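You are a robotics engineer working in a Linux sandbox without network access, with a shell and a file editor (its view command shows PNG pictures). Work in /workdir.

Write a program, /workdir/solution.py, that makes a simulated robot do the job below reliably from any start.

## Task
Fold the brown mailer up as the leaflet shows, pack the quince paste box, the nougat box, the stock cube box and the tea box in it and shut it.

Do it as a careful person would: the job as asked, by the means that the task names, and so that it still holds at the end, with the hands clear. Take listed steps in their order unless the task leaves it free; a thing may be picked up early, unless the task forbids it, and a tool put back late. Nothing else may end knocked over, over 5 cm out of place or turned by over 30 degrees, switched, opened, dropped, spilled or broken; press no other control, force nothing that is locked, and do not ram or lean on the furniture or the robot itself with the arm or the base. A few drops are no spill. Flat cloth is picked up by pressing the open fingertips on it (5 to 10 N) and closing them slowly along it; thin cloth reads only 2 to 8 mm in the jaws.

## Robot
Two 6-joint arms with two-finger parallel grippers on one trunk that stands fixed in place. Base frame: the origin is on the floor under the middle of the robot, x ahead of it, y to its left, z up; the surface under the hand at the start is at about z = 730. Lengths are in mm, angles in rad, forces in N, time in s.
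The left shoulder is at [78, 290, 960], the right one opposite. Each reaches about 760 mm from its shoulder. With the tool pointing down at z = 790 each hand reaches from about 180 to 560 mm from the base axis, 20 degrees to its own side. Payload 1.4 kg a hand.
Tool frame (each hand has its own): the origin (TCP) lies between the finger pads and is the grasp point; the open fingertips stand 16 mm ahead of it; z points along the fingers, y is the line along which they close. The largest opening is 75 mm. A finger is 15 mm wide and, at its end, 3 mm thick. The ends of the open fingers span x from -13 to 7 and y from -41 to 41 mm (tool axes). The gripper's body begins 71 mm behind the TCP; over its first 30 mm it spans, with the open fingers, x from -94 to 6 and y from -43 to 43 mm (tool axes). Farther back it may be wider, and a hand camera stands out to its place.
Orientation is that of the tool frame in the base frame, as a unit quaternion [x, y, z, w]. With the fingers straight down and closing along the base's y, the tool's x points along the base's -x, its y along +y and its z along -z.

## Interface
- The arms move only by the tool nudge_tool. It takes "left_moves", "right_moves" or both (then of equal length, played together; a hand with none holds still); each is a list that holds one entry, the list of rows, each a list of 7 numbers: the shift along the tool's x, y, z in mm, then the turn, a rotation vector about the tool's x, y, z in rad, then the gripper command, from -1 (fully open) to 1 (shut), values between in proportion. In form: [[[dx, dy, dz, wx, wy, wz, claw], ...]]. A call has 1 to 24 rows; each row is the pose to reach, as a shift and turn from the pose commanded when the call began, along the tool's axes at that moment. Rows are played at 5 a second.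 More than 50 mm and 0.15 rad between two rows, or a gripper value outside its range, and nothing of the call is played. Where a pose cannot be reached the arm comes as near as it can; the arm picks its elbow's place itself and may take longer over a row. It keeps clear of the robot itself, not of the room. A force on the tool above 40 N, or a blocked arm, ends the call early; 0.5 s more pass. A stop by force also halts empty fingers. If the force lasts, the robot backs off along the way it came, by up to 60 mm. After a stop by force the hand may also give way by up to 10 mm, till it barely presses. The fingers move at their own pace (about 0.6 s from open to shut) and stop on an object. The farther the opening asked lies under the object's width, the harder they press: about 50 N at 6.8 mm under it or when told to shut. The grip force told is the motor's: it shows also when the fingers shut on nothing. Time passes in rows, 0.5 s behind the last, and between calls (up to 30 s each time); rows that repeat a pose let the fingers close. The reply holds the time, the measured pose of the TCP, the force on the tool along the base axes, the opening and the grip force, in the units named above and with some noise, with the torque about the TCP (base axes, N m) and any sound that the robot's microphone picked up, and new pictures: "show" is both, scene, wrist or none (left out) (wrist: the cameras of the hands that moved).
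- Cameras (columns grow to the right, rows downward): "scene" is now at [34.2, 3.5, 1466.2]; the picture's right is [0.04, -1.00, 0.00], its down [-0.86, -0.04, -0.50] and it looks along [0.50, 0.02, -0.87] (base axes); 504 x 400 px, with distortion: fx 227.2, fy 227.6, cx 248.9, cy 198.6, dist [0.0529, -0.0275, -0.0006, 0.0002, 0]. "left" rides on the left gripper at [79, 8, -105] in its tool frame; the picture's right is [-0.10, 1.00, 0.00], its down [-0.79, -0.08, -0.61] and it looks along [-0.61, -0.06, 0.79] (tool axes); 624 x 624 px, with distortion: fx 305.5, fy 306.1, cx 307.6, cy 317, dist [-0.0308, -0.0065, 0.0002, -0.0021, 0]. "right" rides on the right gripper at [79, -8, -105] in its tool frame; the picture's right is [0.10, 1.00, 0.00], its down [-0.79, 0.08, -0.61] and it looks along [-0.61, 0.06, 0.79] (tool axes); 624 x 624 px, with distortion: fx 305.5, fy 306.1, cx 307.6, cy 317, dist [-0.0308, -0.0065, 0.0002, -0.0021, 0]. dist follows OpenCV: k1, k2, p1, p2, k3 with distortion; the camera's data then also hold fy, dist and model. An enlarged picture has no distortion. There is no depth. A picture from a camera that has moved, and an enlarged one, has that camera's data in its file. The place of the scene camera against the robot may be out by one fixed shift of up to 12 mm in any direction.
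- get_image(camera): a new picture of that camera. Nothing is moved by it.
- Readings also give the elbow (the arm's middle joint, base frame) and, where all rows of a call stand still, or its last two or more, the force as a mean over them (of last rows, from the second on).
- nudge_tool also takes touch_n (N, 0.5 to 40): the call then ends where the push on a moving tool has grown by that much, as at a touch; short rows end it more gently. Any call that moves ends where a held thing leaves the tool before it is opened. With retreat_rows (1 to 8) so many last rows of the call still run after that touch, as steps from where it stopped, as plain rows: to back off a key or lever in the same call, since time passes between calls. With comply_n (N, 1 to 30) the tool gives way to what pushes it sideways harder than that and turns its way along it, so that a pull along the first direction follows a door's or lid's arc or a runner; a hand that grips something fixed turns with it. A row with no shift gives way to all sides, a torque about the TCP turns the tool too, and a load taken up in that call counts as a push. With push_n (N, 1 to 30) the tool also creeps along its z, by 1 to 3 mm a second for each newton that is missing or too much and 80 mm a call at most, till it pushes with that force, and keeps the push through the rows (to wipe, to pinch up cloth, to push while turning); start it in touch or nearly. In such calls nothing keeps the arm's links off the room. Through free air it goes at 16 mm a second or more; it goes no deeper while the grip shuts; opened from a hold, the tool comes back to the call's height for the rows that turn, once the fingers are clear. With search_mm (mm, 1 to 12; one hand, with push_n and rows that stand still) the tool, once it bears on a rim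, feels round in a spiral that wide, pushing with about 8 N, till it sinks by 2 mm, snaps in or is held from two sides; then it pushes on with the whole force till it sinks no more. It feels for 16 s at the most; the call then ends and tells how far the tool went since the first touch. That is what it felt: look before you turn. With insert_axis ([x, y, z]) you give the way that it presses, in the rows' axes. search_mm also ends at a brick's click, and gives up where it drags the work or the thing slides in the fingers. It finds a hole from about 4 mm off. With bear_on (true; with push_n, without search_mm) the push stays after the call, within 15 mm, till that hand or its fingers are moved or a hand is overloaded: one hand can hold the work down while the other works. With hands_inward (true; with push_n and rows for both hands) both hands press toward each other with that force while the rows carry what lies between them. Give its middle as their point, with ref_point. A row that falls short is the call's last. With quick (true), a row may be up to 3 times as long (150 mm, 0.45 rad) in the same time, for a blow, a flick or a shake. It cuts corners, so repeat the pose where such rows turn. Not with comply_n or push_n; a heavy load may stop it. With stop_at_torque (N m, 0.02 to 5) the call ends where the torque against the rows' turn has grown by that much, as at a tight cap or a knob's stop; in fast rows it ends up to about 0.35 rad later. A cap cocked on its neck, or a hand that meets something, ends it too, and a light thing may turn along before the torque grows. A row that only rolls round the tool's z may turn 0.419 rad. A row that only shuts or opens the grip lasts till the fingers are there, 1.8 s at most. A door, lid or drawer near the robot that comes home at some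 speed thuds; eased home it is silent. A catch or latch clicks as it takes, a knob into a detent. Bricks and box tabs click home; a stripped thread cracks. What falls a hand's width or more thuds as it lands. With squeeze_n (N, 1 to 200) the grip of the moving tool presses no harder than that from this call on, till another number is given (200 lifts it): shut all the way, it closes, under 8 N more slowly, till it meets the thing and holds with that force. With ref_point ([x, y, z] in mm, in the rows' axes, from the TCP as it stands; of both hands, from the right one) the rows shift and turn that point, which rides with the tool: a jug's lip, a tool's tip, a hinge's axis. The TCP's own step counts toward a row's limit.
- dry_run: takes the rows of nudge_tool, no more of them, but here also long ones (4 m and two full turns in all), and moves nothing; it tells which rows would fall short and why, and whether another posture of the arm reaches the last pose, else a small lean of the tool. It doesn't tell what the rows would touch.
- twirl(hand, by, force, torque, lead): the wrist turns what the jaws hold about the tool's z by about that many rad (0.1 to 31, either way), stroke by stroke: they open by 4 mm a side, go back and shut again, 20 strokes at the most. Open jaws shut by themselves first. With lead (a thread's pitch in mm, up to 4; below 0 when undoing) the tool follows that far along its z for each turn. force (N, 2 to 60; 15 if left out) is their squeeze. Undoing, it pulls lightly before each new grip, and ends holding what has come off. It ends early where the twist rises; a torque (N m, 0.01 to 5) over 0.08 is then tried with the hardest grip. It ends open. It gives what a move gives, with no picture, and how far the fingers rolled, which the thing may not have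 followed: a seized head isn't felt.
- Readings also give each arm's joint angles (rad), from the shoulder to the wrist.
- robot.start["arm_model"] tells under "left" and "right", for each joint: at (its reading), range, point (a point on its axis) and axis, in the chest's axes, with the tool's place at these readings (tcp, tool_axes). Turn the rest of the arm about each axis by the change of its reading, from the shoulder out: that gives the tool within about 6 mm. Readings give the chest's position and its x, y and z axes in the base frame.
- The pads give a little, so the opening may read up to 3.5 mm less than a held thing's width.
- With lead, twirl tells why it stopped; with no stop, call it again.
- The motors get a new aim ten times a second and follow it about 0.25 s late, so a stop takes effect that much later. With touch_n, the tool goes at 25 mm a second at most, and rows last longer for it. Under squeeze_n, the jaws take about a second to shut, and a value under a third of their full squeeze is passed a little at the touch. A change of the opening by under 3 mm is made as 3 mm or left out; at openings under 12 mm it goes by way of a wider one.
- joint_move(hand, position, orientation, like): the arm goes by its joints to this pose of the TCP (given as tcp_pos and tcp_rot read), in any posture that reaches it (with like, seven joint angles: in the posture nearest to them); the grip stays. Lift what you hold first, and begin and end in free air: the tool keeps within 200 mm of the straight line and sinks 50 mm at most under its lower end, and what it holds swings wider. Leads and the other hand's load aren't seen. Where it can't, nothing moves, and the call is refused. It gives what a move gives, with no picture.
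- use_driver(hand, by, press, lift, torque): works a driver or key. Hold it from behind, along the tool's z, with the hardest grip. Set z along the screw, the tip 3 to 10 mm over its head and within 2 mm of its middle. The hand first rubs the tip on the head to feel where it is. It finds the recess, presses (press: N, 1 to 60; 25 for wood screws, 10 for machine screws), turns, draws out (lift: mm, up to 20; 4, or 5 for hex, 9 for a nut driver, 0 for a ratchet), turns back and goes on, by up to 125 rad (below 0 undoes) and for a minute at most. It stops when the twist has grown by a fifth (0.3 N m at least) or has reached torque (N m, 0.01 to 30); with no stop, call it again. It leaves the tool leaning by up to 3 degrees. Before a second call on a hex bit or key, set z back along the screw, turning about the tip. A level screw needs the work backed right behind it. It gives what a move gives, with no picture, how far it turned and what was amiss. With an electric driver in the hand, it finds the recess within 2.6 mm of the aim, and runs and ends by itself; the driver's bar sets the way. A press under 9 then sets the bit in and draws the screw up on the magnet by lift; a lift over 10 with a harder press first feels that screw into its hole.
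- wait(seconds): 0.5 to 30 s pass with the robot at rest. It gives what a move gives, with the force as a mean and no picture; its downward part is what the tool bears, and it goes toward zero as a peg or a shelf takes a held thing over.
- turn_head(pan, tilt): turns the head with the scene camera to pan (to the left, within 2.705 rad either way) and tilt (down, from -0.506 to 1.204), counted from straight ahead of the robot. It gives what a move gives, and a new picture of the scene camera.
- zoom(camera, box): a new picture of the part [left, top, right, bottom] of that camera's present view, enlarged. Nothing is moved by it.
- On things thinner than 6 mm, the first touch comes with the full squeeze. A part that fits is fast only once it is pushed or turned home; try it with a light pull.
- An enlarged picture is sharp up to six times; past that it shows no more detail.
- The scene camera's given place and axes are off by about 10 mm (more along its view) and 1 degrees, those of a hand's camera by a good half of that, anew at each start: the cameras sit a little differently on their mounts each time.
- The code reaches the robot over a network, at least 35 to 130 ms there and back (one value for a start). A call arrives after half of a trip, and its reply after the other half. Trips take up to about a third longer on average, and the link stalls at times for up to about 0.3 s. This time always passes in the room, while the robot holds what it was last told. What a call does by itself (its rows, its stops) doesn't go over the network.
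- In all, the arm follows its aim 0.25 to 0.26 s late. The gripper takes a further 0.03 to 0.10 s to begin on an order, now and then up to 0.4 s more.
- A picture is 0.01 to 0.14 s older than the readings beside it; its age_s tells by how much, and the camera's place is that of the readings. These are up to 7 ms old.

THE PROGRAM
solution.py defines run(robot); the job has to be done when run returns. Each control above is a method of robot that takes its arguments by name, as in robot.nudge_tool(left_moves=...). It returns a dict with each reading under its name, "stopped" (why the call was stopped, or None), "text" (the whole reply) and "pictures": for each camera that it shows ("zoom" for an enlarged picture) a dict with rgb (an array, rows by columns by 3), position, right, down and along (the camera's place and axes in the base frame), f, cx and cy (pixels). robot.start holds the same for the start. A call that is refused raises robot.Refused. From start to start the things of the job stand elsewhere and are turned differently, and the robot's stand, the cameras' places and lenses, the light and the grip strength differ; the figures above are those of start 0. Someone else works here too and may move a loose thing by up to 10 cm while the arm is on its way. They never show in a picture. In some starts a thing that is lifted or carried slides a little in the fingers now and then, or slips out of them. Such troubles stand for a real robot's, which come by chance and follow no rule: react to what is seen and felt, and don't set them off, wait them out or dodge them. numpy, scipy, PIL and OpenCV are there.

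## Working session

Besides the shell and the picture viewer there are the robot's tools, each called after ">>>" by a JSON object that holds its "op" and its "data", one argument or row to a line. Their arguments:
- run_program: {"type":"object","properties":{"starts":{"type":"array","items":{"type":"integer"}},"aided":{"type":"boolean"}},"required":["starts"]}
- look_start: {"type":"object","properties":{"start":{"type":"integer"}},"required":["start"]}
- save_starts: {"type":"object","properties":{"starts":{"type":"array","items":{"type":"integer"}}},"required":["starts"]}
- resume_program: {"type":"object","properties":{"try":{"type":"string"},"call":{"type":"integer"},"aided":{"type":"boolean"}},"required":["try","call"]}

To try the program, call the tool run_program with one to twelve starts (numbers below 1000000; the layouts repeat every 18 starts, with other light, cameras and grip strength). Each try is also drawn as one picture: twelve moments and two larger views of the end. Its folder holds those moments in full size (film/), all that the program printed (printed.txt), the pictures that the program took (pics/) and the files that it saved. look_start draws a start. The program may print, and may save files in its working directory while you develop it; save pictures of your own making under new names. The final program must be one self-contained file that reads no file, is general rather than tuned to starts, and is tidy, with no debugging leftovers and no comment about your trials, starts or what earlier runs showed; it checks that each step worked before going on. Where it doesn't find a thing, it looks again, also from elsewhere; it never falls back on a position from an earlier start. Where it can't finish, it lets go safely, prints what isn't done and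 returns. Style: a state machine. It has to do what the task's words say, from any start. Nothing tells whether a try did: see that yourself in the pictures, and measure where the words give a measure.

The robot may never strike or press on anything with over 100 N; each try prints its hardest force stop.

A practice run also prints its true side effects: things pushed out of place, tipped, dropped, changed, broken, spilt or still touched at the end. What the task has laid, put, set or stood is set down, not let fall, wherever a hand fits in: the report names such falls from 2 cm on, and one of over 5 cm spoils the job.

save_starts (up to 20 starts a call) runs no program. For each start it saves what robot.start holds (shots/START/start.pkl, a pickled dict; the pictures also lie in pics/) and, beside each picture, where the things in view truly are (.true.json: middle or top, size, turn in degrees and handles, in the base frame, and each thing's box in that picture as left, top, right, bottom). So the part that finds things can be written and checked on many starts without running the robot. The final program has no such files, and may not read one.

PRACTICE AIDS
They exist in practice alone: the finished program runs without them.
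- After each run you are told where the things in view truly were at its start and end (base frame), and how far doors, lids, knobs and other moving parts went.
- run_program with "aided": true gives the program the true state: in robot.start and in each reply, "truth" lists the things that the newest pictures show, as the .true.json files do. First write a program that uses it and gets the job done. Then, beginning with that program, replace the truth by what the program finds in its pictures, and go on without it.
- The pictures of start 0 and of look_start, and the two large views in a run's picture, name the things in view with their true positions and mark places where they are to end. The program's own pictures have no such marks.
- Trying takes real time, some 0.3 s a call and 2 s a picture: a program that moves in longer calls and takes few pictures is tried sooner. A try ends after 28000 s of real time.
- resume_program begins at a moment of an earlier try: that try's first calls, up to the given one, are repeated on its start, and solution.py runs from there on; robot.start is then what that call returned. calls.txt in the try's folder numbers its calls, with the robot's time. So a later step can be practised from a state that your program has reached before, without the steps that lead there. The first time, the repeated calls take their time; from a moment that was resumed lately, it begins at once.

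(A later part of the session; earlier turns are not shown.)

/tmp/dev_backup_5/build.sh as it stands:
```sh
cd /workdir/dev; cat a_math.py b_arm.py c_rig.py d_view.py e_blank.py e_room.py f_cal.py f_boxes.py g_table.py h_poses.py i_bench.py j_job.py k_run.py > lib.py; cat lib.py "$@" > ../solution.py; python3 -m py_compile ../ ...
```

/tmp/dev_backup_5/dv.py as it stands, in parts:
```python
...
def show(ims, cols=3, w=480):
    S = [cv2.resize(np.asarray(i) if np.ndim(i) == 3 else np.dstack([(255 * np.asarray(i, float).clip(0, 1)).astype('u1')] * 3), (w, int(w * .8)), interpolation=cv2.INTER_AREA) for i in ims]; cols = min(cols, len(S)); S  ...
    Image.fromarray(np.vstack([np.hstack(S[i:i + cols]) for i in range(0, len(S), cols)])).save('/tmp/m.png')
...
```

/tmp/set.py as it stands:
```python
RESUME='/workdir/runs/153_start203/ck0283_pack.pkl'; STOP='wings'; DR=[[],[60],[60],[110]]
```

>>> {"op": "run_program", "data": {
  "starts": [209,210,211,212,213,214]
}}

```text
start 209: the program ran to its end; ended at 808 s after 396 calls; force stops 0; side effects: none; picture: runs/155_start209/film.png
truly, at the start (base frame, mm): brown mailer middle [392.0, 9.0, 731.0], turned -80.0 degrees; quince paste box middle [584.0, 423.0, 739.0], turned 153.0 degrees; brown mailer inside top [396.0, 10.0, 733.0], turned -80.0 degrees; nougat box middle [426.0, -305.0, 739.0], turned -129.0 degrees; stock cube box middle [591.0, 259.0, 739.0], turned -99.0 degrees; tea box middle [580.0, -180.0, 739.0], turned -139.0 degrees; brown mailer left inner wall middle [360.0, 197.0, 731.0], turned to 0.0 degrees (shut 90.0, open 0.0); brown mailer left wall top middle [365.0, 166.0, 731.0], turned to 0.0 degrees (shut 90.0, open 0.0); brown mailer left outer wall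 middle [370.0, 135.0, 731.0], turned to -0.0 degrees (shut 90.0, open 0.0); brown mailer left front ear middle [289.0, 113.0, 731.0], turned to -0.0 degrees (shut 90.0, open 0.0); brown mailer left back ear middle [454.0, 142.0, 731.0], turned to 0.0 degrees (shut 90.0, open 0.0); brown mailer right front ear middle [330.0, -123.0, 731.0], turned to -0.0 degrees (shut 90.0, open 0.0); brown mailer front wall middle [309.0, -5.0, 731.0], turned to 0.0 degrees (shut 90.0, open 0.0); brown mailer left lid wing middle [541.0, 145.0, 731.0], turned to 0.0 degrees (shut 90.0, open 0.0); brown mailer back wall middle [476.0, 24.0, 731.0], turned to -0.0 degrees (shut 90.0, open 0.0); brown mailer right outer wall middle [414.0, -116.0, 731.0], turned to -0.0 degrees (shut 90.0, open 0.0)
truly, at the end (base frame, mm): brown mailer middle [403.0, 0.0, 731.0], turned -91.0 degrees; quince paste box middle [410.0, 34.0, 742.0], turned 179.0 degrees; brown mailer inside top [407.0, 0.0, 733.0], turned -91.0 degrees; nougat box middle [382.0, 8.0, 761.0], turned -87.0 degrees; stock cube box middle [432.0, -7.0, 761.0], turned 88.0 degrees; tea box middle [414.0, -33.0, 742.0], turned 179.0 degrees; brown mailer right wall top middle [400.0, -95.0, 788.0], turned to 91.4 degrees (shut 90.0, open 0.0); brown mailer left wall top middle [405.0, 95.0, 788.0], turned to 92.3 degrees (shut 90.0, open 0.0); brown mailer right front ear middle [368.0, -94.0, 759.0], turned to 89.5 degrees (shut 90.0, open 0.0); brown mailer left front ear middle [373.0, 96.0, 759.0], turned to 89.5 degrees (shut 90.0, open 0.0); brown mailer right outer wall middle [400.0, -98.0, 760.0], turned to 89.5 degrees (shut 90.0, open 0.0); brown mailer left outer wall middle [406.0, 99.0, 760.0], turned to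 89.5 degrees (shut 90.0, open 0.0); brown mailer right inner wall middle [401.0, -91.0, 760.0], turned to 87.9 degrees (shut 90.0, open 0.0); brown mailer right lid wing middle [401.0, -87.0, 765.0], turned to 88.9 degrees (shut 90.0, open 0.0); brown mailer left inner wall middle [405.0, 92.0, 760.0], turned to 87.0 degrees (shut 90.0, open 0.0); brown mailer left lid wing middle [405.0, 88.0, 765.0], turned to 88.9 degrees (shut 90.0, open 0.0)
truly, parts that move: brown mailer left inner wall turns from 90 (shut) to 0 (open) degrees: 0 at the start, 0 to 98.7 on the way, 87 at the end; brown mailer left wall top turns from 90 (shut) to 0 (open) degrees: 0 at the start, 0 to 98.2 on the way, 92.3 at the end; brown mailer left outer wall turns from 90 (shut) to 0 (open) degrees: -0 at the start, -2.5 to 90.5 on the way, 89.5 at the end; brown mailer left front ear turns from 90 (shut) to 0 (open) degrees: -0 at the start, -0 to 90.3 on the way, 89.5 at the end; brown mailer left back ear turns from 90 (shut) to 0 (open) degrees: 0 at the start, -96.8 to 161 on the way, 89.5 at the end; brown mailer right front ear turns from 90 (shut) to 0 (open) degrees: -0 at the start, -0 to 91.7 on the way, 89.5 at the end; brown mailer front wall turns from 90 (shut) to 0 (open) degrees: 0 at the start, -4 to 121 on the way, 89.1 at the end; brown mailer left lid wing turns from 90 (shut) to 0 (open) degrees: 0 at the start, -4 to 162 on the way, 88.9 at the end
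The mailer is folded, packed and shut.

start 210: the program ran to its end; ended at 616 s after 275 calls; force stops 0; side effects: none; picture: runs/155_start210/film.png
truly, at the start (base frame, mm): brown mailer middle [519.0, 24.0, 732.0], turned 49.0 degrees; quince paste box middle [614.0, 389.0, 739.0], turned 148.0 degrees; brown mailer inside top [516.0, 26.0, 733.0], turned 49.0 degrees; nougat box middle [420.0, -191.0, 739.0], turned -179.0 degrees; stock cube box middle [472.0, 487.0, 739.0], turned 33.0 degrees; tea box middle [624.0, -183.0, 739.0], turned -166.0 degrees; brown mailer right lid wing middle [462.0, 216.0, 732.0], turned to 0.0 degrees (shut 90.0, open 0.0); brown mailer tuck flap middle [332.0, 187.0, 731.0], turned to 0.0 degrees (shut 90.0, open 0.0); brown mailer lid middle [392.0, 134.0, 732.0], turned to 0.0 degrees (shut 90.0, open 0.0); brown mailer right back ear middle [535.0, 169.0, 732.0], turned to 0.0 degrees (shut 90.0, open 0.0); brown mailer back wall middle [455.0, 79.0, 732.0], turned to -0.0 degrees (shut 90.0, open 0.0); brown mailer left lid wing middle [321.0, 53.0, 732.0], turned to 0.0 degrees (shut 90.0, open 0.0); brown mailer right outer wall middle [603.0, 119.0, 732.0], turned to 0.0 degrees (shut 90.0, open 0.0); brown mailer right wall top middle [624.0, 143.0, 732.0], turned to 0.0 degrees (shut 90.0, open 0.0); brown mailer left back ear middle [378.0, -12.0, 732.0], turned to 0.0 degrees (shut 90.0, open 0.0); brown mailer right inner wall middle [644.0, 167.0, 732.0], turned to 0.0 degrees (shut 90.0, open 0.0)
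truly, at the end (base frame, mm): brown mailer middle [443.0, -47.0, 735.0], turned -92.0 degrees; quince paste box middle [341.0, 438.0, 739.0], turned -179.0 degrees; brown mailer inside top [447.0, -47.0, 736.0], turned -92.0 degrees; nougat box middle [496.0, -435.0, 739.0], turned -179.0 degrees; stock cube box middle [472.0, 487.0, 739.0], turned 33.0 degrees; tea box middle [366.0, -438.0, 739.0], turned -178.0 degrees; brown mailer right wall top middle [439.0, -182.0, 779.0], turned to 36.0 degrees (shut 90.0, open 0.0); brown mailer right inner wall middle [440.0, -157.0, 792.0], turned to 72.3 degrees (shut 90.0, open 0.0); brown mailer right front ear middle [393.0, -144.0, 767.0], turned to 84.8 degrees (shut 90.0, open 0.0); brown mailer right outer wall middle [440.0, -164.0, 753.0], turned to 51.6 degrees (shut 90.0, open 0.0); brown mailer right lid wing middle [531.0, -161.0, 839.0], turned to -1.0 degrees (shut 90.0, open 0.0); brown mailer right back ear middle [481.0, -145.0, 765.0], turned to 87.7 degrees (shut 90.0, open 0.0); brown mailer left inner wall middle [448.0, 143.0, 741.0], turned to -0.0 degrees (shut 90.0, open 0.0)
truly, parts that move: brown mailer right lid wing turns from 90 (shut) to 0 (open) degrees: 0 at the start, -1.3 to 0.1 on the way, -1 at the end; brown mailer tuck flap turns from 90 (shut) to 0 (open) degrees: 0 at the start, 0 to 0 on the way, -0 at the end; brown mailer lid turns from 90 (shut) to 0 (open) degrees: 0 at the start, -0.9 to 2.4 on the way, -0.6 at the end; brown mailer right back ear turns from 90 (shut) to 0 (open) degrees: 0 at the start, -1.4 to 91.7 on the way, 87.7 at the end; brown mailer back wall turns from 90 (shut) to 0 (open) degrees: -0 at the start, -0 to 138.5 on the way, 72.7 at the end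; brown mailer left lid wing turns from 90 (shut) to 0 (open) degrees: 0 at the start, 0 to 0.1 on the way, 0.1 at the end; brown mailer right outer wall turns from 90 (shut) to 0 (open) degrees: 0 at the start, -2.1 to 90.5 on the way, 51.6 at the end; brown mailer right wall top turns from 90 (shut) to 0 (open) degrees: 0 at the start, 0 to 65.7 on the way, 36 at the end
squeeze_side: the right side wall has sprung back
squeeze_side: the right side wall has sprung back
squeeze_side: the right side wall has sprung back
squeeze_side: the right side wall has sprung back
squeeze_side: the right side wall has sprung back
Not done: the step 'squeeze_side' and those after it.

start 211: the program ran to its end; ended at 782 s after 369 calls; force stops 0; side effects: none; picture: runs/155_start211/film.png
truly, at the start (base frame, mm): brown mailer middle [465.0, -16.0, 731.0], turned -112.0 degrees; quince paste box middle [579.0, 317.0, 739.0], turned 170.0 degrees; brown mailer inside top [468.0, -18.0, 733.0], turned -112.0 degrees; nougat box middle [416.0, -356.0, 739.0], turned -152.0 degrees; stock cube box middle [425.0, 274.0, 739.0], turned -119.0 degrees; tea box middle [673.0, -393.0, 739.0], turned -164.0 degrees; brown mailer front wall middle [386.0, 15.0, 731.0], turned to 0.0 degrees (shut 90.0, open 0.0); brown mailer left front ear middle [431.0, 126.0, 731.0], turned to -0.0 degrees (shut 90.0, open 0.0); brown mailer right front ear middle [343.0, -97.0, 731.0], turned to -0.0 degrees (shut 90.0, open 0.0); brown mailer left outer wall middle [511.0, 102.0, 731.0], turned to -0.0 degrees (shut 90.0, open 0.0); brown mailer left wall top middle [523.0, 131.0, 731.0], turned to 0.0 degrees (shut 90.0, open 0.0); brown mailer left inner wall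 middle [535.0, 161.0, 731.0], turned to 0.0 degrees (shut 90.0, open 0.0); brown mailer right outer wall middle [418.0, -134.0, 731.0], turned to -0.0 degrees (shut 90.0, open 0.0); brown mailer back wall middle [544.0, -48.0, 731.0], turned to -0.0 degrees (shut 90.0, open 0.0); brown mailer right wall top middle [406.0, -164.0, 731.0], turned to 0.0 degrees (shut 90.0, open 0.0); brown mailer left back ear middle [587.0, 64.0, 731.0], turned to 0.0 degrees (shut 90.0, open 0.0)
truly, at the end (base frame, mm): brown mailer middle [404.0, -4.0, 731.0], turned -93.0 degrees; quince paste box middle [415.0, 32.0, 742.0], turned 177.0 degrees; brown mailer inside top [408.0, -4.0, 733.0], turned -93.0 degrees; nougat box middle [384.0, 4.0, 761.0], turned -95.0 degrees; stock cube box middle [432.0, -13.0, 761.0], turned 87.0 degrees; tea box middle [412.0, -37.0, 742.0], turned 176.0 degrees; brown mailer right wall top middle [400.0, -99.0, 788.0], turned to 92.1 degrees (shut 90.0, open 0.0); brown mailer left wall top middle [408.0, 91.0, 788.0], turned to 91.5 degrees (shut 90.0, open 0.0); brown mailer right front ear middle [368.0, -97.0, 759.0], turned to 89.5 degrees (shut 90.0, open 0.0); brown mailer right outer wall middle [399.0, -102.0, 760.0], turned to 89.5 degrees (shut 90.0, open 0.0); brown mailer left outer wall middle [408.0, 95.0, 760.0], turned to 89.5 degrees (shut 90.0, open 0.0); brown mailer right inner wall middle [400.0, -95.0, 760.0], turned to 87.2 degrees (shut 90.0, open 0.0); brown mailer right lid wing middle [400.0, -91.0, 765.0], turned to 89.4 degrees (shut 90.0, open 0.0); brown mailer left inner wall middle [408.0, 88.0, 760.0], turned to 87.8 degrees (shut 90.0, open 0.0); brown mailer left lid wing middle [408.0, 83.0, 765.0],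 turned to 89.8 degrees (shut 90.0, open 0.0)
truly, parts that move: brown mailer front wall turns from 90 (shut) to 0 (open) degrees: 0 at the start, -4.1 to 120.8 on the way, 89.1 at the end; brown mailer left front ear turns from 90 (shut) to 0 (open) degrees: -0 at the start, -0 to 92.3 on the way, 89.5 at the end; brown mailer right front ear turns from 90 (shut) to 0 (open) degrees: -0 at the start, -0 to 90.3 on the way, 89.5 at the end; brown mailer left outer wall turns from 90 (shut) to 0 (open) degrees: -0 at the start, -2.3 to 90.6 on the way, 89.5 at the end; brown mailer left wall top turns from 90 (shut) to 0 (open) degrees: 0 at the start, 0 to 93.2 on the way, 91.5 at the end; brown mailer left inner wall turns from 90 (shut) to 0 (open) degrees: 0 at the start, 0 to 103 on the way, 87.8 at the end; brown mailer right outer wall turns from 90 (shut) to 0 (open) degrees: -0 at the start, -0.4 to 90.4 on the way, 89.5 at the end; brown mailer back wall turns from 90 (shut) to 0 (open) degrees: -0 at the start, -0 to 139.8 on the way, 91.3 at the end
The mailer is folded, packed and shut.

start 212: the program ran to its end; ended at 820 s after 392 calls; force stops 0; side effects: none; picture: runs/155_start212/film.png
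truly, at the start (base frame, mm): brown mailer middle [448.0, 68.0, 731.0], turned -90.0 degrees; quince paste box middle [609.0, 252.0, 739.0], turned -175.0 degrees; brown mailer inside top [452.0, 68.0, 733.0], turned -90.0 degrees; nougat box middle [464.0, -359.0, 739.0], turned -113.0 degrees; stock cube box middle [495.0, 337.0, 739.0], turned 114.0 degrees; tea box middle [554.0, -218.0, 739.0], turned 103.0 degrees; brown mailer right front ear middle [364.0, -52.0, 731.0], turned to -0.0 degrees (shut 90.0, open 0.0); brown mailer right wall top middle [448.0, -91.0, 731.0], turned to 0.0 degrees (shut 90.0, open 0.0); brown mailer right outer wall middle [448.0, -59.0, 731.0], turned to -0.0 degrees (shut 90.0, open 0.0); brown mailer right inner wall middle [448.0, -122.0, 731.0], turned to 0.0 degrees (shut 90.0, open 0.0); brown mailer left front ear middle [365.0, 188.0, 731.0], turned to -0.0 degrees (shut 90.0, open 0.0); brown mailer front wall middle [363.0, 68.0, 731.0], turned to 0.0 degrees (shut 90.0, open 0.0); brown mailer left outer wall middle [448.0, 195.0, 731.0], turned to -0.0 degrees (shut 90.0, open 0.0); brown mailer left wall top middle [448.0, 227.0, 731.0], turned to 0.0 degrees (shut 90.0, open 0.0); brown mailer left inner wall middle [449.0, 258.0, 731.0], turned to 0.0 degrees (shut 90.0, open 0.0); brown mailer right back ear middle [532.0, -52.0, 731.0], turned to 0.0 degrees (shut 90.0, open 0.0)
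truly, at the end (base frame, mm): brown mailer middle [405.0, -3.0, 731.0], turned -91.0 degrees; quince paste box middle [413.0, 33.0, 742.0], turned 179.0 degrees; brown mailer inside top [409.0, -3.0, 733.0], turned -91.0 degrees; nougat box middle [383.0, 8.0, 761.0], turned -91.0 degrees; stock cube box middle [432.0, -18.0, 761.0], turned -94.0 degrees; tea box middle [417.0, -37.0, 742.0], turned -2.0 degrees; brown mailer right wall top middle [403.0, -99.0, 788.0], turned to 92.4 degrees (shut 90.0, open 0.0); brown mailer left wall top middle [406.0, 92.0, 788.0], turned to 91.5 degrees (shut 90.0, open 0.0); brown mailer right front ear middle [371.0, -98.0, 759.0], turned to 89.5 degrees (shut 90.0, open 0.0); brown mailer right outer wall middle [403.0, -102.0, 760.0], turned to 89.5 degrees (shut 90.0, open 0.0); brown mailer left front ear middle [374.0, 92.0, 759.0], turned to 89.5 degrees (shut 90.0, open 0.0); brown mailer left outer wall middle [406.0, 95.0, 760.0], turned to 89.5 degrees (shut 90.0, open 0.0); brown mailer right inner wall middle [403.0, -95.0, 760.0], turned to 86.9 degrees (shut 90.0, open 0.0); brown mailer right lid wing middle [403.0, -90.0, 765.0], turned to 89.7 degrees (shut 90.0, open 0.0); brown mailer left inner wall middle [406.0, 88.0, 760.0], turned to 87.8 degrees (shut 90.0, open 0.0); brown mailer left lid wing middle [406.0, 84.0, 765.0], turned to 89.3 degrees (shut 90.0, open 0.0)
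truly, parts that move: brown mailer right front ear turns from 90 (shut) to 0 (open) degrees: -0 at the start, -0 to 92.3 on the way, 89.5 at the end; brown mailer right wall top turns from 90 (shut) to 0 (open) degrees: 0 at the start, 0 to 98.6 on the way, 92.4 at the end; brown mailer right outer wall turns from 90 (shut) to 0 (open) degrees: -0 at the start, -0.7 to 90.5 on the way, 89.5 at the end; brown mailer right inner wall turns from 90 (shut) to 0 (open) degrees: 0 at the start, 0 to 103.1 on the way, 86.9 at the end; brown mailer left front ear turns from 90 (shut) to 0 (open) degrees: -0 at the start, -0 to 92.5 on the way, 89.5 at the end; brown mailer front wall turns from 90 (shut) to 0 (open) degrees: 0 at the start, -2 to 120.8 on the way, 89.1 at the end; brown mailer left outer wall turns from 90 (shut) to 0 (open) degrees: -0 at the start, -2.2 to 90.6 on the way, 89.5 at the end; brown mailer left wall top turns from 90 (shut) to 0 (open) degrees: 0 at the start, 0 to 92.4 on the way, 91.5 at the end
pack: a move was cut short: stopped in row 5 (left hand): the held thing left the tool; the commanded pose is now the measured one
The mailer is folded, packed and shut.

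start 213: the program ran to its end; ended at 754 s after 354 calls; force stops 0; side effects: none; picture: runs/155_start213/film.png
truly, at the start (base frame, mm): brown mailer middle [407.0, 89.0, 731.0], turned -115.0 degrees; quince paste box middle [401.0, 312.0, 739.0], turned -118.0 degrees; brown mailer inside top [410.0, 87.0, 733.0], turned -115.0 degrees; nougat box middle [437.0, -299.0, 739.0], turned -171.0 degrees; stock cube box middle [457.0, 485.0, 739.0], turned 122.0 degrees; tea box middle [559.0, -198.0, 739.0], turned -120.0 degrees; brown mailer right inner wall middle [326.0, -83.0, 731.0], turned to 0.0 degrees (shut 90.0, open 0.0); brown mailer right wall top middle [339.0, -55.0, 731.0], turned to 0.0 degrees (shut 90.0, open 0.0); brown mailer right outer wall middle [353.0, -26.0, 731.0], turned to -0.0 degrees (shut 90.0, open 0.0); brown mailer right front ear middle [280.0, 16.0, 731.0], turned to -0.0 degrees (shut 90.0, open 0.0); brown mailer right back ear middle [431.0, -55.0, 731.0], turned to 0.0 degrees (shut 90.0, open 0.0); brown mailer right lid wing middle [514.0, -81.0, 731.0], turned to 0.0 degrees (shut 90.0, open 0.0); brown mailer front wall middle [330.0, 125.0, 731.0], turned to 0.0 degrees (shut 90.0, open 0.0); brown mailer back wall middle [484.0, 52.0, 731.0], turned to -0.0 degrees (shut 90.0, open 0.0); brown mailer left front ear middle [382.0, 233.0, 731.0], turned to -0.0 degrees (shut 90.0, open 0.0); brown mailer left outer wall middle [461.0, 204.0, 731.0], turned to -0.0 degrees (shut 90.0, open 0.0)
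truly, at the end (base frame, mm): brown mailer middle [397.0, -2.0, 731.0], turned -92.0 degrees; quince paste box middle [403.0, 32.0, 742.0], turned 178.0 degrees; brown mailer inside top [401.0, -2.0, 733.0], turned -92.0 degrees; nougat box middle [375.0, 2.0, 761.0], turned -97.0 degrees; stock cube box middle [426.0, -7.0, 761.0], turned -92.0 degrees; tea box middle [407.0, -37.0, 742.0], turned 177.0 degrees; brown mailer right wall top middle [394.0, -97.0, 788.0], turned to 92.4 degrees (shut 90.0, open 0.0); brown mailer right front ear middle [362.0, -96.0, 759.0], turned to 89.5 degrees (shut 90.0, open 0.0); brown mailer left wall top middle [400.0, 93.0, 788.0], turned to 91.5 degrees (shut 90.0, open 0.0); brown mailer right outer wall middle [394.0, -101.0, 760.0], turned to 89.5 degrees (shut 90.0, open 0.0); brown mailer left front ear middle [368.0, 94.0, 759.0], turned to 89.5 degrees (shut 90.0, open 0.0); brown mailer right inner wall middle [394.0, -93.0, 760.0], turned to 86.9 degrees (shut 90.0, open 0.0); brown mailer right lid wing middle [394.0, -89.0, 765.0], turned to 88.9 degrees (shut 90.0, open 0.0); brown mailer left outer wall middle [400.0, 96.0, 760.0], turned to 89.5 degrees (shut 90.0, open 0.0); brown mailer left inner wall middle [400.0, 89.0, 760.0], turned to 87.7 degrees (shut 90.0, open 0.0)
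truly, parts that move: brown mailer right inner wall turns from 90 (shut) to 0 (open) degrees: 0 at the start, -0.3 to 98.3 on the way, 86.9 at the end; brown mailer right wall top turns from 90 (shut) to 0 (open) degrees: 0 at the start, -0.5 to 98.2 on the way, 92.4 at the end; brown mailer right outer wall turns from 90 (shut) to 0 (open) degrees: -0 at the start, -2.5 to 90.5 on the way, 89.5 at the end; brown mailer right front ear turns from 90 (shut) to 0 (open) degrees: -0 at the start, -0 to 90.6 on the way, 89.5 at the end; brown mailer right back ear turns from 90 (shut) to 0 (open) degrees: 0 at the start, -94.1 to 159.6 on the way, 89.5 at the end; brown mailer right lid wing turns from 90 (shut) to 0 (open) degrees: 0 at the start, -3.4 to 163.4 on the way, 88.9 at the end; brown mailer front wall turns from 90 (shut) to 0 (open) degrees: 0 at the start, -2.8 to 121.1 on the way, 89.1 at the end; brown mailer back wall turns from 90 (shut) to 0 (open) degrees: -0 at the start, -0 to 138.9 on the way, 91.3 at the end
The mailer is folded, packed and shut.

start 214: the program ran to its end; ended at 775 s after 374 calls; force stops 0; side effects: none; picture: runs/155_start214/film.png
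truly, at the start (base frame, mm): brown mailer middle [432.0, -38.0, 731.0], turned -119.0 degrees; quince paste box middle [570.0, 237.0, 739.0], turned -119.0 degrees; brown mailer inside top [435.0, -40.0, 733.0], turned -119.0 degrees; nougat box middle [372.0, -340.0, 739.0], turned 75.0 degrees; stock cube box middle [353.0, 344.0, 739.0], turned 148.0 degrees; tea box middle [536.0, -314.0, 739.0], turned -48.0 degrees; brown mailer left front ear middle [417.0, 107.0, 731.0], turned to -0.0 degrees (shut 90.0, open 0.0); brown mailer front wall middle [358.0, 3.0, 731.0], turned to 0.0 degrees (shut 90.0, open 0.0); brown mailer right front ear middle [300.0, -102.0, 731.0], turned to -0.0 degrees (shut 90.0, open 0.0); brown mailer right wall top middle [354.0, -177.0, 731.0], turned to 0.0 degrees (shut 90.0, open 0.0); brown mailer right inner wall middle [339.0, -204.0, 731.0], turned to 0.0 degrees (shut 90.0, open 0.0); brown mailer right outer wall middle [370.0, -149.0, 731.0], turned to -0.0 degrees (shut 90.0, open 0.0); brown mailer left outer wall middle [494.0, 73.0, 731.0], turned to -0.0 degrees (shut 90.0, open 0.0); brown mailer left wall top middle [509.0, 100.0, 731.0], turned to 0.0 degrees (shut 90.0, open 0.0); brown mailer left inner wall middle [524.0, 128.0, 731.0], turned to 0.0 degrees (shut 90.0, open 0.0); brown mailer right back ear middle [446.0, -184.0, 731.0], turned to 0.0 degrees (shut 90.0, open 0.0)
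truly, at the end (base frame, mm): brown mailer middle [394.0, -1.0, 731.0], turned -92.0 degrees; quince paste box middle [404.0, 34.0, 742.0], turned -2.0 degrees; brown mailer inside top [398.0, -1.0, 733.0], turned -92.0 degrees; nougat box middle [378.0, 2.0, 761.0], turned 90.0 degrees; stock cube box middle [423.0, -11.0, 761.0], turned 88.0 degrees; tea box middle [401.0, -35.0, 742.0], turned -1.0 degrees; brown mailer left wall top middle [397.0, 94.0, 788.0], turned to 91.4 degrees (shut 90.0, open 0.0); brown mailer right wall top middle [391.0, -96.0, 788.0], turned to 92.4 degrees (shut 90.0, open 0.0); brown mailer left front ear middle [365.0, 95.0, 759.0], turned to 89.5 degrees (shut 90.0, open 0.0); brown mailer right front ear middle [359.0, -95.0, 759.0], turned to 89.5 degrees (shut 90.0, open 0.0); brown mailer right outer wall middle [391.0, -99.0, 760.0], turned to 89.5 degrees (shut 90.0, open 0.0); brown mailer left outer wall middle [397.0, 98.0, 760.0], turned to 89.5 degrees (shut 90.0, open 0.0); brown mailer right inner wall middle [391.0, -92.0, 760.0], turned to 86.9 degrees (shut 90.0, open 0.0); brown mailer left inner wall middle [397.0, 91.0, 760.0], turned to 87.8 degrees (shut 90.0, open 0.0); brown mailer left lid wing middle [397.0, 87.0, 765.0], turned to 88.9 degrees (shut 90.0, open 0.0); brown mailer right lid wing middle [392.0, -88.0, 765.0], turned to 88.9 degrees (shut 90.0, open 0.0)
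truly, parts that move: brown mailer left front ear turns from 90 (shut) to 0 (open) degrees: -0 at the start, -0 to 91.8 on the way, 89.5 at the end; brown mailer front wall turns from 90 (shut) to 0 (open) degrees: 0 at the start, -3 to 120.3 on the way, 89.1 at the end; brown mailer right front ear turns from 90 (shut) to 0 (open) degrees: -0 at the start, -0 to 90.5 on the way, 89.5 at the end; brown mailer right wall top turns from 90 (shut) to 0 (open) degrees: 0 at the start, -1.3 to 98.4 on the way, 92.4 at the end; brown mailer right inner wall turns from 90 (shut) to 0 (open) degrees: 0 at the start, -0.5 to 96 on the way, 86.9 at the end; brown mailer right outer wall turns from 90 (shut) to 0 (open) degrees: -0 at the start, -3.6 to 90.5 on the way, 89.5 at the end; brown mailer left outer wall turns from 90 (shut) to 0 (open) degrees: -0 at the start, -2.6 to 90.6 on the way, 89.5 at the end; brown mailer left wall top turns from 90 (shut) to 0 (open) degrees: 0 at the start, -0.1 to 92.7 on the way, 91.4 at the end
The mailer is folded, packed and shut.
```

```bash
cd /workdir/dev; echo "WATCH=(); STOP='pack'" > /tmp/set.py; sh build.sh z_dev.py /tmp/set.py; cat sm.py sheet.py sq.sh res.sh rs.sh
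```

```text
"""one line per run: states reached, troubles, final angles"""
import sys,glob,re
for r in sys.argv[1:]:
    for d in sorted(glob.glob(f'/workdir/runs/{r}*')):
        L=open(d+'/log.txt').read().split('\n')
        st=[l.split()[1]+':'+l.split()[3] for l in L if l.startswith('== ')]
        cnt={}
        for s in st: cnt.setdefault(s.split(':')[0],[]).append(s.split(':')[1])
        print(d.split('/')[-1],' '.join(k+':'+','.join(v) for k,v in cnt.items() if k not in('survey','lay_out')))
        for l in L:
            if l.startswith('!!') or 'FAIL' in l or ' END' in l or 'thud' in l or ('stopped' in l and 'held thing' not in l) or 'out of reach' in l: print('    ',l[:210])
"""sheet.py RUN [from [to]] : contact sheet of the kept pictures."""
import sys, glob, cv2, numpy as np
from PIL import Image
d = glob.glob(f'/workdir/runs/{sys.argv[1]}*')[0]; lo = int(sys.argv[2]) if len(sys.argv) > 2 else 0; hi = int(sys.argv[3]) if len(sys.argv) > 3 else 9999
F = [f for f in sorted(glob.glob(d + '/k*.jpg')) if lo <= int(f.split('/')[-1][1:5]) <= hi][-12:]
cols = 4 if len(F) > 6 else 3 if len(F) > 2 else len(F); w = 380 if cols == 4 else 480
S = [cv2.resize(np.array(Image.open(f)), (w, int(w * .8)), interpolation=cv2.INTER_AREA) for f in F]; S += [S[0] * 0] * (-len(S) % cols)
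Image.fromarray(np.vstack([np.hstack(S[i:i + cols]) for i in range(0, len(S), cols)])).save('/tmp/m.png'); print(len(F))
d=$(ls -dt /workdir/runs/*_start* | head -1); echo $d; grep -v agree $d/log.txt | sed -E 's/[lr]:0 w=2\.[0-9]\/[0-9]* lag=\[[^]]*\] F=\[[^]]*\]//; s/the commanded pose.*//; s/ (front|back|[LR][bf]e|lid)=[-0-9.]*//g; s/squeeze_side//' | cut -c1-130
# res.sh RUN CALL 'python settings'
f=$(ls /workdir/runs/$1*/ck$(printf %04d $2)_*.pkl | tail -1)
echo "RESUME='$f'; $3" > /tmp/set.py; sh /workdir/dev/build.sh z_dev.py /tmp/set.py; echo $f
d=$(ls -d /workdir/runs/*/ | tail -1); echo $d
grep "^== \(resc\|wings\)\|^!!\|spot_top\|fit_box.*None\|drag\|take_up.:1[0-9]\|set_down\|<" $d/log.txt | grep -v "^== resc" | cut -c1-150
python3 - $d <<'P'
import sys; sys.path.insert(0,'/workdir/dev')
from dv import *
fs = sorted(glob.glob(sys.argv[1] + 'k*_down.jpg'))[::2][:8]
if fs: show([np.array(Image.open(f))[:240, 50:350] for f in fs], 4, 300)
P
```

>>> {"op": "run_program", "data": {
  "starts": [210],
  "aided": true
}}

```text
start 210: the program ran to its end; ended at 531 s after 246 calls; force stops 1, the hardest at 40 N; side effects: none; picture: runs/156_start210/film.png
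truly, at the start (base frame, mm): brown mailer middle [519.0, 24.0, 732.0], turned 49.0 degrees; quince paste box middle [614.0, 389.0, 739.0], turned 148.0 degrees; brown mailer inside top [516.0, 26.0, 733.0], turned 49.0 degrees; nougat box middle [420.0, -191.0, 739.0], turned -179.0 degrees; stock cube box middle [472.0, 487.0, 739.0], turned 33.0 degrees; tea box middle [624.0, -183.0, 739.0], turned -166.0 degrees; brown mailer right lid wing middle [462.0, 216.0, 732.0], turned to 0.0 degrees (shut 90.0, open 0.0); brown mailer tuck flap middle [332.0, 187.0, 731.0], turned to 0.0 degrees (shut 90.0, open 0.0); brown mailer lid middle [392.0, 134.0, 732.0], turned to 0.0 degrees (shut 90.0, open 0.0); brown mailer right back ear middle [535.0, 169.0, 732.0], turned to 0.0 degrees (shut 90.0, open 0.0); brown mailer back wall middle [455.0, 79.0, 732.0], turned to -0.0 degrees (shut 90.0, open 0.0); brown mailer left lid wing middle [321.0, 53.0, 732.0], turned to 0.0 degrees (shut 90.0, open 0.0); brown mailer right outer wall middle [603.0, 119.0, 732.0], turned to 0.0 degrees (shut 90.0, open 0.0); brown mailer right wall top middle [624.0, 143.0, 732.0], turned to 0.0 degrees (shut 90.0, open 0.0); brown mailer left back ear middle [378.0, -12.0, 732.0], turned to 0.0 degrees (shut 90.0, open 0.0); brown mailer right inner wall middle [644.0, 167.0, 732.0], turned to 0.0 degrees (shut 90.0, open 0.0)
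truly, at the end (base frame, mm): brown mailer middle [422.0, 3.0, 731.0], turned -61.0 degrees; quince paste box middle [342.0, 439.0, 739.0], turned -178.0 degrees; brown mailer inside top [426.0, 5.0, 733.0], turned -61.0 degrees; nougat box middle [495.0, -435.0, 739.0], turned -178.0 degrees; stock cube box middle [472.0, 487.0, 739.0], turned 33.0 degrees; tea box middle [363.0, -437.0, 739.0], turned -178.0 degrees; brown mailer left lid wing middle [422.0, 126.0, 844.0], turned to -1.1 degrees (shut 90.0, open 0.0); brown mailer left wall top middle [377.0, 87.0, 788.0], turned to 92.7 degrees (shut 90.0, open 0.0); brown mailer left outer wall middle [375.0, 90.0, 760.0], turned to 89.5 degrees (shut 90.0, open 0.0); brown mailer left inner wall middle [379.0, 83.0, 760.0], turned to 86.6 degrees (shut 90.0, open 0.0); brown mailer right front ear middle [440.0, -96.0, 759.0], turned to 89.5 degrees (shut 90.0, open 0.0)
truly, parts that move: brown mailer right lid wing turns from 90 (shut) to 0 (open) degrees: 0 at the start, -1.2 to 0.1 on the way, -1 at the end; brown mailer tuck flap turns from 90 (shut) to 0 (open) degrees: 0 at the start, 0 to 0 on the way, 0 at the end; brown mailer lid turns from 90 (shut) to 0 (open) degrees: 0 at the start, -1.3 to 4.6 on the way, -0.6 at the end; brown mailer right back ear turns from 90 (shut) to 0 (open) degrees: 0 at the start, 0 to 92.2 on the way, 89.5 at the end; brown mailer back wall turns from 90 (shut) to 0 (open) degrees: -0 at the start, -0 to 138.9 on the way, 89.6 at the end; brown mailer left lid wing turns from 90 (shut) to 0 (open) degrees: 0 at the start, -4.3 to 0.1 on the way, -1.1 at the end; brown mailer right outer wall turns from 90 (shut) to 0 (open) degrees: 0 at the start, -2.3 to 90.6 on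 the way, 89.5 at the end; brown mailer right wall top turns from 90 (shut) to 0 (open) degrees: 0 at the start, 0 to 94 on the way, 92.1 at the end
```

```bash
cd /workdir/dev; python3 sm.py 156; awk '/^== raise_side/{p=1} p' ../runs/156_start210/log.txt | grep -v agree | cut -c1-200 | head -70; ls ../runs/155_start210 ../runs/155_start210/pics | head -30; head -c 1500 ../runs/155_start210/calls.txt
```

```text
156_start210 calibrate:6,17 clear:28,43,58,73 place:81,92,103,110 lift:111 walls:120 prop:129 ears:139,191 raise_side:156,205 roll_side:163,212 squeeze_side:164,213 lock_side:172,225 pack:245
        <217> heard: click, click | stopped in row 18 (left hand): the force on the tool passed its limit at 40 N (the readings are from after the stop); the commanded pose is now the measured one
     [246] END [422.0, 3.0, 731.0] -61.0 0 Lbe=90 Linner=87 Louter=90 Ltop=93 Rfe=90
== raise_side call 156 t=330 cpu=16
[157]   raise_side l:5 w=2.2/58 lag=[ 0 -1 -2] F=[ 1  2 -2] r:9 w=0.0/40 lag=[ 0 -1  0] F=[ 0 -3  2]
[158]   raise_side r:6 w=0.0/40 lag=[ 5  1 -2] F=[ 3  1 -1]
[159]   raise_side l:9 w=2.2/58 lag=[-7 -4 -2] F=[-3  0 16] r:4 w=0.0/40 lag=[ 6  5 -3] F=[3 2 0]
[160]   locate [428.1  12.4] turn 3.5 d=14.5 share=0.82 right outer=11 right inner=8 back=76 lid=2 | true [426.0, 15.0, 733.0] -85.0 2 back=77 front=84 Rbe=87 Rfe=85 Rinner=8 Router=8 Rtop=9
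[161]   stand_side l:0 w=2.2/58 lag=[-8 -4 -2] F=[-2 -1 17] r:15 w=0.0/40 lag=[ 0 -1 -2] F=[ 3 -1 -2]
[162]   stand_side l:2 w=2.2/58 lag=[-1 -2 -2] F=[-1 -1 13] r:0 w=0.0/40 lag=[ 0 -1 -2] F=[2 0 0]
[163]   locate [428.1  12.1] turn 3.5 d=0.3 share=0.74 back=78 lid=2 | true [426.0, 15.0, 733.0] -85.0 1 front=87 Rbe=90 Rfe=90 Rinner=3 Router=90 Rtop=5
== roll_side call 163 t=343 cpu=17
[164]   straddle_side l:0 w=2.2/59 lag=[-2 -2 -2] F=[-1 -1 14] r:24 w=30.3/0 lag=[  2 -11 -10] F=[ 1 -2  3]
== squeeze_side call 164 t=349 cpu=17
[165]   squeeze_side l:0 w=2.2/58 lag=[-2 -2 -2] F=[-1 -2 13] r:4 w=24.8/1 lag=[ 0 -9 -1] F=[ 1 -3  1]
[166]   squeeze_side l:0 w=2.2/58 lag=[-1 -1 -2] F=[ 1  0 13] r:10 w=18.1/16 lag=[-6 -3  3] F=[ 1 -2  2]
   <167> heard: click, click
[167]   squeeze_side l:0 w=2.2/58 lag=[10  0 -2] F=[ 0  0 12] r:17 w=12.6/9 lag=[ 10 -10 -12] F=[ 3  2 -6]
[168]   squeeze_side l:0 w=2.2/58 lag=[ 9 -1 -2] F=[ 3  1 11] r:5 w=30.3/0 lag=[ 3 -3 -3] F=[-1  1 -1]
[169]   park l:0 w=2.2/58 lag=[ 9 -1 -2] F=[ 3  1 12] r:14 w=75.1/0 lag=[-2  0 -1] F=[ 0  0 -2]
[171]   locate [429.1   0.9] turn 3.0 d=0.2 share=1.00 right outer=89 back=86 lid=2 | true [427.0, 3.0, 734.0] -86.0 1 back=88 front=88 Lbe=-59 Louter=1 lid=-1 Rfe=90
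[172]   locate [429.2   0. ] turn 3.1 d=0.8 share=0.95 back=86 lid=3 | true [427.0, 3.0, 733.0] -86.0 1 back=88 front=88 Lbe=-59 Louter=1 lid=-1 Rfe=90
== lock_side call 172 t=364 cpu=18
[173]   approach l:0 w=2.2/58 lag=[ 8 -1 -2] F=[ 4  0 11] r:14 w=0.0/45 lag=[ 1  0 -1] F=[ 2 -3  2]
[174]   lock_side l:0 w=2.2/58 lag=[ 8 -1 -2] F=[ 2  1 11] r:4 w=0.0/45 lag=[0 0 0] F=[ 1 -1  2]
[175]   lock_side l:0 w=2.2/58 lag=[ 8 -1 -2] F=[ 2  1 10] r:8 w=0.0/44 lag=[ 0 -3  0] F=[ 1 -3  8]
[176]   lock_side l:0 w=2.2/58 lag=[ 8 -1 -2] F=[ 2  0 10] r:12 w=0.0/45 lag=[ 3 -3 -2] F=[ 0  1 -2]
[177]   lock_side l:0 w=2.2/58 lag=[ 8 -1 -2] F=[ 2  1 12] r:4 w=0.0/45 lag=[1 1 2] F=[ 1 -2  1]
[178]   lock_side l:0 w=2.2/58 lag=[ 8 -1 -2] F=[ 3  3 10] r:8 w=0.0/44 lag=[ 1 -5  0] F=[ 1 -1  9]
[179]   lock_side l:0 w=2.2/58 lag=[ 8 -1 -2] F=[ 2  1 10] r:12 w=0.0/44 lag=[ 2 -4 -4] F=[ 0  0 -2]
[180]   lock_side l:0 w=2.2/58 lag=[ 8 -1 -2] F=[ 1  0 12] r:4 w=0.0/45 lag=[-2  1  1] F=[-1 -1  1]
[181]   lock_side l:0 w=2.2/58 lag=[ 8 -1 -2] F=[ 2  1 10] r:8 w=0.0/45 lag=[ 1 -5  0] F=[ 2 -2  8]
[182]   lock_side l:0 w=2.2/58 lag=[ 8 -1 -2] F=[ 1 -1 12] r:12 w=0.0/44 lag=[ 2 -5 -4] F=[-1  0 -2]
[183]   lock_side l:0 w=2.2/59 lag=[ 8 -1 -2] F=[ 1  1 12] r:4 w=0.0/45 lag=[ 0 -3  0] F=[ 1 -2  1]
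[184]   lock_side l:0 w=2.2/58 lag=[ 8 -1 -2] F=[ 2  0 11] r:8 w=0.0/44 lag=[ 1 -5 -2] F=[ 0 -3  8]
[185]   lock_side l:0 w=2.2/58 lag=[ 8 -1 -2] F=[ 2  0 13] r:4 w=0.0/45 lag=[ 2 -1 -3] F=[ 0 -1 -2]
[186]   park l:0 w=2.2/58 lag=[ 8 -1 -3] F=[ 0  1 12] r:14 w=74.4/0 lag=[-1  1 -1] F=[0 1 0]
[188]   locate [428.    1.9] turn 2.9 d=0.3 share=1.00 right outer=89 back=87 lid=1 | true [427.0, 4.0, 732.0] -86.0 0 back=88 front=87 Lbe=-59 Rfe=90
[189]   let_go l:7 w=30.3/0 lag=[ 2 -3  0] F=[ 0  2 -3]
[190]   park l:19 w=74.7/0 lag=[ 1 -1  0] F=[ 2 -2 -2]
[191]   locate [428.1   1.8] turn 2.9 d=0.2 share=0.95 back=88 lid=-0 | true [426.0, 5.0, 731.0] -86.0 0 Rfe=90 Router=90 Rtop=93
== ears call 191 t=407 cpu=20
[192]   approach r:15 w=39.6/0 lag=[-1  0  2] F=[0 0 2]
[193]   locate [428.    1.9] turn 2.8 d=0.2 share=0.93 back=89 lid=-1 | true [426.0, 5.0, 731.0] -86.0 0 back=88 front=87 Rbe=90 Rfe=90 Rinner=87 Router=90 Rtop=93
[194]   take_hold r:11 w=2.2/58 lag=[ 1 -1  0] F=[0 0 1]
[195]   take_hold r:1 w=2.2/58 lag=[ 1 -1 -1] F=[ 1 -2  2]
[196]   slide r:7 w=2.2/59 lag=[ 2 -1  0] F=[0 0 1]
[197]   ears r:2 w=2.2/58 lag=[ 3 -2 -3] F=[ 0  0 13]
[198]   locate [424.8  -0.7] turn 7.6 d=1.1 share=0.93 back=89 lid=-1 | true [423.0, 2.0, 731.0] -81.0 0 back=88 front=89 Rbe=90 Rfe=90 Rinner=87 Router=90 Rtop=93
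[199]   approach l:12 w=0.0/44 lag=[ 2 -1  1] F=[-1  0  0] r:0 w=2.2/58 lag=[ 3 -2 -3] F=[-1  1 12]
[201]   fold_ear l:33 w=0.0/44 lag=[ 0 -2 -1] F=[ 0  0 -2] r:0 w=2.2/58 lag=[ 3 -1 -2] F=[ 0  0 13]
[202]   approach l:3 w=0.0/43 lag=[ 0 -1 -1] F=[1 2 0] r:0 w=2.2/58 lag=[ 3 -1 -2] F=[ 1  1 14]
[204]   fold_ear l:27 w=0.0/44 lag=[-1 -2  0] F=[ 0  4 -1] r:0 w=2.2/58 lag=[ 4 -2 -3] F=[ 1  0 14]
[205]   locate [428.7  -4.8] turn 5.7 d=7.1 share=0.95 back=88 lid=0 | true [427.0, -2.0, 731.0] -83.0 0 front=89 Lfe=84 Rbe=90 Rfe=90 Rinner=87 Router=90 Rtop=93
== raise_side call 205 t=438 cpu=21
[206]   raise_side l:9 w=0.0/44 lag=[0 1 0] F=[0 0 2] r:5 w=2.2/58 lag=[ 1 -3 -2] F=[ 0  0 -2]
[207]   raise_side l:6 w=0.0/44 lag=[-1 -2 -2] F=[-2  2 -2]
[208]   raise_side l:4 w=0.0/44 lag=[-2 -3 -4] F=[-2  1 -2] r:9 w=2.2/58 lag=[ 4 -5 -3] F=[ 0  1 16]
[209]   locate [425.9  -9.3] turn 5.5 d=5.3 share=0.86 left outer=17 left inner=4 back=87 lid=3 | true [425.0, -6.0, 733.0] -83.0 2 front=90 Lfe=84 Linner=8 Louter=14 Ltop=8 Rbe=90 Rfe=90 Rinner=87 Ro
[210]   stand_side l:15 w=0.0/44 lag=[-1 -1 -1] F=[-3 -1 -1] r:0 w=2.2/58 lag=[ 4 -6 -3] F=[ 1  1 16]
[211]   stand_side l:0 w=0.0/44 lag=[-1 -1 -1] F=[-3  0  0] r:2 w=2.2/58 lag=[ 2 -3 -3] F=[-2  0 13]
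[212]   locate [426.2 -10.9] turn 5.3 d=1.7 share=0.84 back=87 lid=2 | true [425.0, -7.0, 732.0] -83.0 1 front=89 Lbe=90 Lfe=90 Linner=4 Louter=90 Ltop=7 Rfe=90 Rinner=87 Router=90 Rtop=92
== roll_side call 212 t=451 cpu=22
[213]   straddle_side l:24 w=28.1/2 lag=[-2 -9 -8] F=[-1 -1  3] r:0 w=2.2/58 lag=[ 3 -3 -3] F=[-1  1 14]
== squeeze_side call 213 t=457 cpu=22
[214]   squeeze_side l:4 w=24.4/2 lag=[-1 -8  0] F=[-3 -2  2] r:0 w=2.2/58 lag=[ 3 -3 -3] F=[-1  1 14]
[215]   squeeze_side l:10 w=21.8/17 lag=[ 7 -3  4] F=[-3 -3  2] r:0 w=2.2/58 lag=[ 2 -2 -3] F=[-1  1 13]
[216]   squeeze_side l:17 w=19.2/10 lag=[ 3 -5  3] F=[-4 -4  1] r:0 w=2.2/58 lag=[ 0 -3 -3] F=[-1  1 14]
   <217> heard: click, click | stopped in row 18 (left hand): the force on the tool passed its limit at 40 N (the readings are from after the stop); the commanded pose is now the measured one
[220]   squeeze_side l:17 w=12.9/14 lag=[-13  -8 -13] F=[-3  0 -6] r:0 w=2.2/58 lag=[-11  -2  -3] F=[-1  0 11]
[221]   squeeze_side l:5 w=30.0/0 lag=[-4 -1 -3] F=[ 2  2 -1] r:0 w=2.2/58 lag=[-10  -3  -4] F=[-2  1 13]
[222]   park l:14 w=74.7/0 lag=[ 0 -1 -1] F=[ 2 -3 -2] r:0 w=2.2/58 lag=[-9 -3 -4] F=[-2  1 13]
[224]   locate [424.4   2.6] turn 5.7 d=0.2 share=0.98 left outer=89 back=89 lid=3 | true [423.0, 5.0, 733.0] -83.0 2 back=90 front=90 Lfe=90 Rbe=90 Rfe=90 Rinner=87 Router=90 Rtop=92
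../runs/155_start210:
calls.txt
film
film.png
pics
printed.txt
solution.py

../runs/155_start210/pics:
000_left.json
000_left.png
000_right.json
000_right.png
000_scene.json
000_scene.png
004_zoom.json
004_zoom.png
005_zoom.json
005_zoom.png
006_zoom.json
006_zoom.png
007_left.json
007_left.png
009_left.json
009_left.png
010_left.json
010_left.png
012_left.json
012_left.png
016_left.json
1 0.8 s joint_move
2 1.7 s joint_move
3 4.1 s nudge_tool
4 4.3 s zoom
5 4.6 s zoom
6 4.8 s zoom
7 8.5 s nudge_tool
8 12.2 s nudge_tool
9 16.4 s nudge_tool
10 22.0 s nudge_tool
11 27.5 s nudge_tool
12 28.4 s nudge_tool
13 30.9 s nudge_tool
14 35.1 s nudge_tool
15 37.2 s nudge_tool
16 40.9 s nudge_tool
17 41.0 s zoom
18 46.6 s nudge_tool
19 50.3 s nudge_tool
20 54.7 s nudge_tool
21 60.1 s nudge_tool
22 65.7 s nudge_tool
23 66.5 s nudge_tool
24 69.1 s nudge_tool
25 72.9 s nudge_tool
26 77.4 s nudge_tool
27 77.6 s zoom
28 79.0 s zoom
29 79.3 s zoom
30 79.5 s zoom
31 79.7 s zoom
32 79.8 s zoom
33 80.0 s zoom
34 80.2 s zoom
35 80.4 s zoom
36 80.5 s zoom
37 84.3 s nudge_tool
38 88.8 s nudge_tool
39 90.1 s nudge_tool
40 92.6 s nudge_tool
41 94.8 s nudge_tool
42 96.7 s nudge_tool
43 98.9 s nudge_tool
44 99.0 s zoom
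45 99.2 s zoom
46 99.3 s zoom
47 99.5 s zoom
48 99.7 s zoom
49 99.8 s zoom
50 100.0 s zoom
51 100.2 s zoom
52 104.8 s nudge_tool
53 109.1 s nudge_tool
54 110.3 s nudge_tool
55 113.5 s nudge_tool
56 115.7 s nudge_tool
57 117.6 s nudge_tool
58 119.7 s nudge_tool
59 119.8 s zoom
60 120.0 s zoom
61 120.2 s zoom
62 120.3 s zoom
63 120.5 s zoom
64 120.7 s zoom
65 120.9 s zoom
66 121.0 s zoom
67 124.7 s nudge_tool
68 129.3 s nudge_tool
69 130.6 s nudge_tool
70 132.9 s nudge_tool
71 135.3 s nudge_tool
72 137.2 s nudge_tool
73 139.5 s nudge_tool
74 139.6 s zoom
75 139.8 s zoom
76 140.0 s zoom
77 140.2 s zoom
78 140.3 s zoom
79 140.5 s zoom
80 140.7 s zoom
81 140.8 s zoom
82 141.1 s 
```

```bash
cd /workdir/dev; sed -n '135,215p' ../runs/155_start210/calls.txt | awk '{printf "%s:%s:%s  ", $1,$2,substr($4,1,4)}'; echo; ls ../runs/155_start210/pics/*.png | sed 's/.*\///' | awk -F_ '$1>135' | tr '\n' ' '; ls ../runs/155_start210/film
```

```text
135:282.2:nudg  136:282.4:zoom  137:287.9:nudg  138:289.8:nudg  139:289.9:zoom  140:294.0:nudg  141:299.4:nudg  142:300.3:nudg  143:304.2:nudg  144:306.7:nudg  145:310.4:nudg  146:310.6:zoom  147:315.8:nudg  148:315.9:zoom  149:319.6:nudg  150:321.3:nudg  151:324.5:nudg  152:325.8:nudg  153:325.9:zoom  154:329.0:nudg  155:334.5:nudg  156:336.0:nudg  157:337.4:nudg  158:342.9:nudg  159:344.2:nudg  160:344.3:zoom  161:347.0:nudg  162:348.9:nudg  163:351.3:nudg  164:351.4:zoom  165:351.9:zoom  166:352.1:zoom  167:355.9:nudg  168:357.0:nudg  169:357.1:zoom  170:362.8:nudg  171:364.3:nudg  172:368.3:nudg  173:373.1:nudg  174:377.9:nudg  175:379.6:nudg  176:384.4:nudg  177:389.4:nudg  178:391.2:nudg  179:394.8:nudg  180:394.9:zoom  181:396.2:zoom  182:397.4:wait  183:398.3:join  184:399.1:join  185:400.1:nudg  186:400.2:zoom  187:401.4:zoom  188:402.7:nudg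  189:402.8:zoom  190:406.3:nudg  191:412.4:nudg  192:414.6:nudg  193:416.1:nudg  194:419.1:nudg  195:423.8:nudg  196:428.6:nudg  197:430.3:nudg  198:435.1:nudg  199:440.0:nudg  200:442.0:nudg  201:445.3:nudg  202:445.4:zoom  203:446.7:zoom  204:448.1:wait  205:449.0:join  206:449.9:join  207:450.8:nudg  208:450.9:zoom  209:452.2:zoom  210:453.7:nudg  211:453.8:zoom  212:457.2:nudg  213:463.2:nudg  214:465.5:nudg  215:467.7:nudg  
137_zoom.png 138_zoom.png 140_zoom.png 145_zoom.png 146_zoom.png 148_zoom.png 152_zoom.png 157_zoom.png 168_zoom.png 172_zoom.png 180_zoom.png 182_zoom.png 188_zoom.png 196_zoom.png 200_zoom.png 201_zoom.png 202_zoom.png 205_zoom.png 218_zoom.png 219_zoom.png 224_zoom.png 225_zoom.png 227_zoom.png 242_zoom.png 243_zoom.png 248_zoom.png 249_zoom.png 252_zoom.png 267_zoom.png 268_zoom.png 273_zoom.png 274_zoom.png 276_zoom.png 290_zoom.png 291_zoom.png 296_zoom.png 297_zoom.png 300_zoom.png 314_zoom.png 315_zoom.png 00_0s.png
01_28s.png
02_60s.png
03_84s.png
04_110s.png
05_140s.png
06_194s.png
07_245s.png
08_307s.png
09_384s.png
10_502s.png
11_616s.png
```

```bash
cd /workdir/dev; cat > t.py <<'E'
from dv import *
ims=[]
for n in (146,152,157,168,172,180,182,188,196,200,205,219):
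    im=np.array(Image.open(f'/workdir/runs/155_start210/pics/{n}_zoom.png').convert('RGB')); im=(255*(im/255.)**.7).astype('u1'); im=cv2.resize(im,(500,400),interpolation=cv2.INTER_AREA); cv2.putText(im,str(n),(4,20),0,.7,(255,255,0),2); ims.append(im)
show(ims,4,400)
E
python3 t.py
```

```text
(no output)
```

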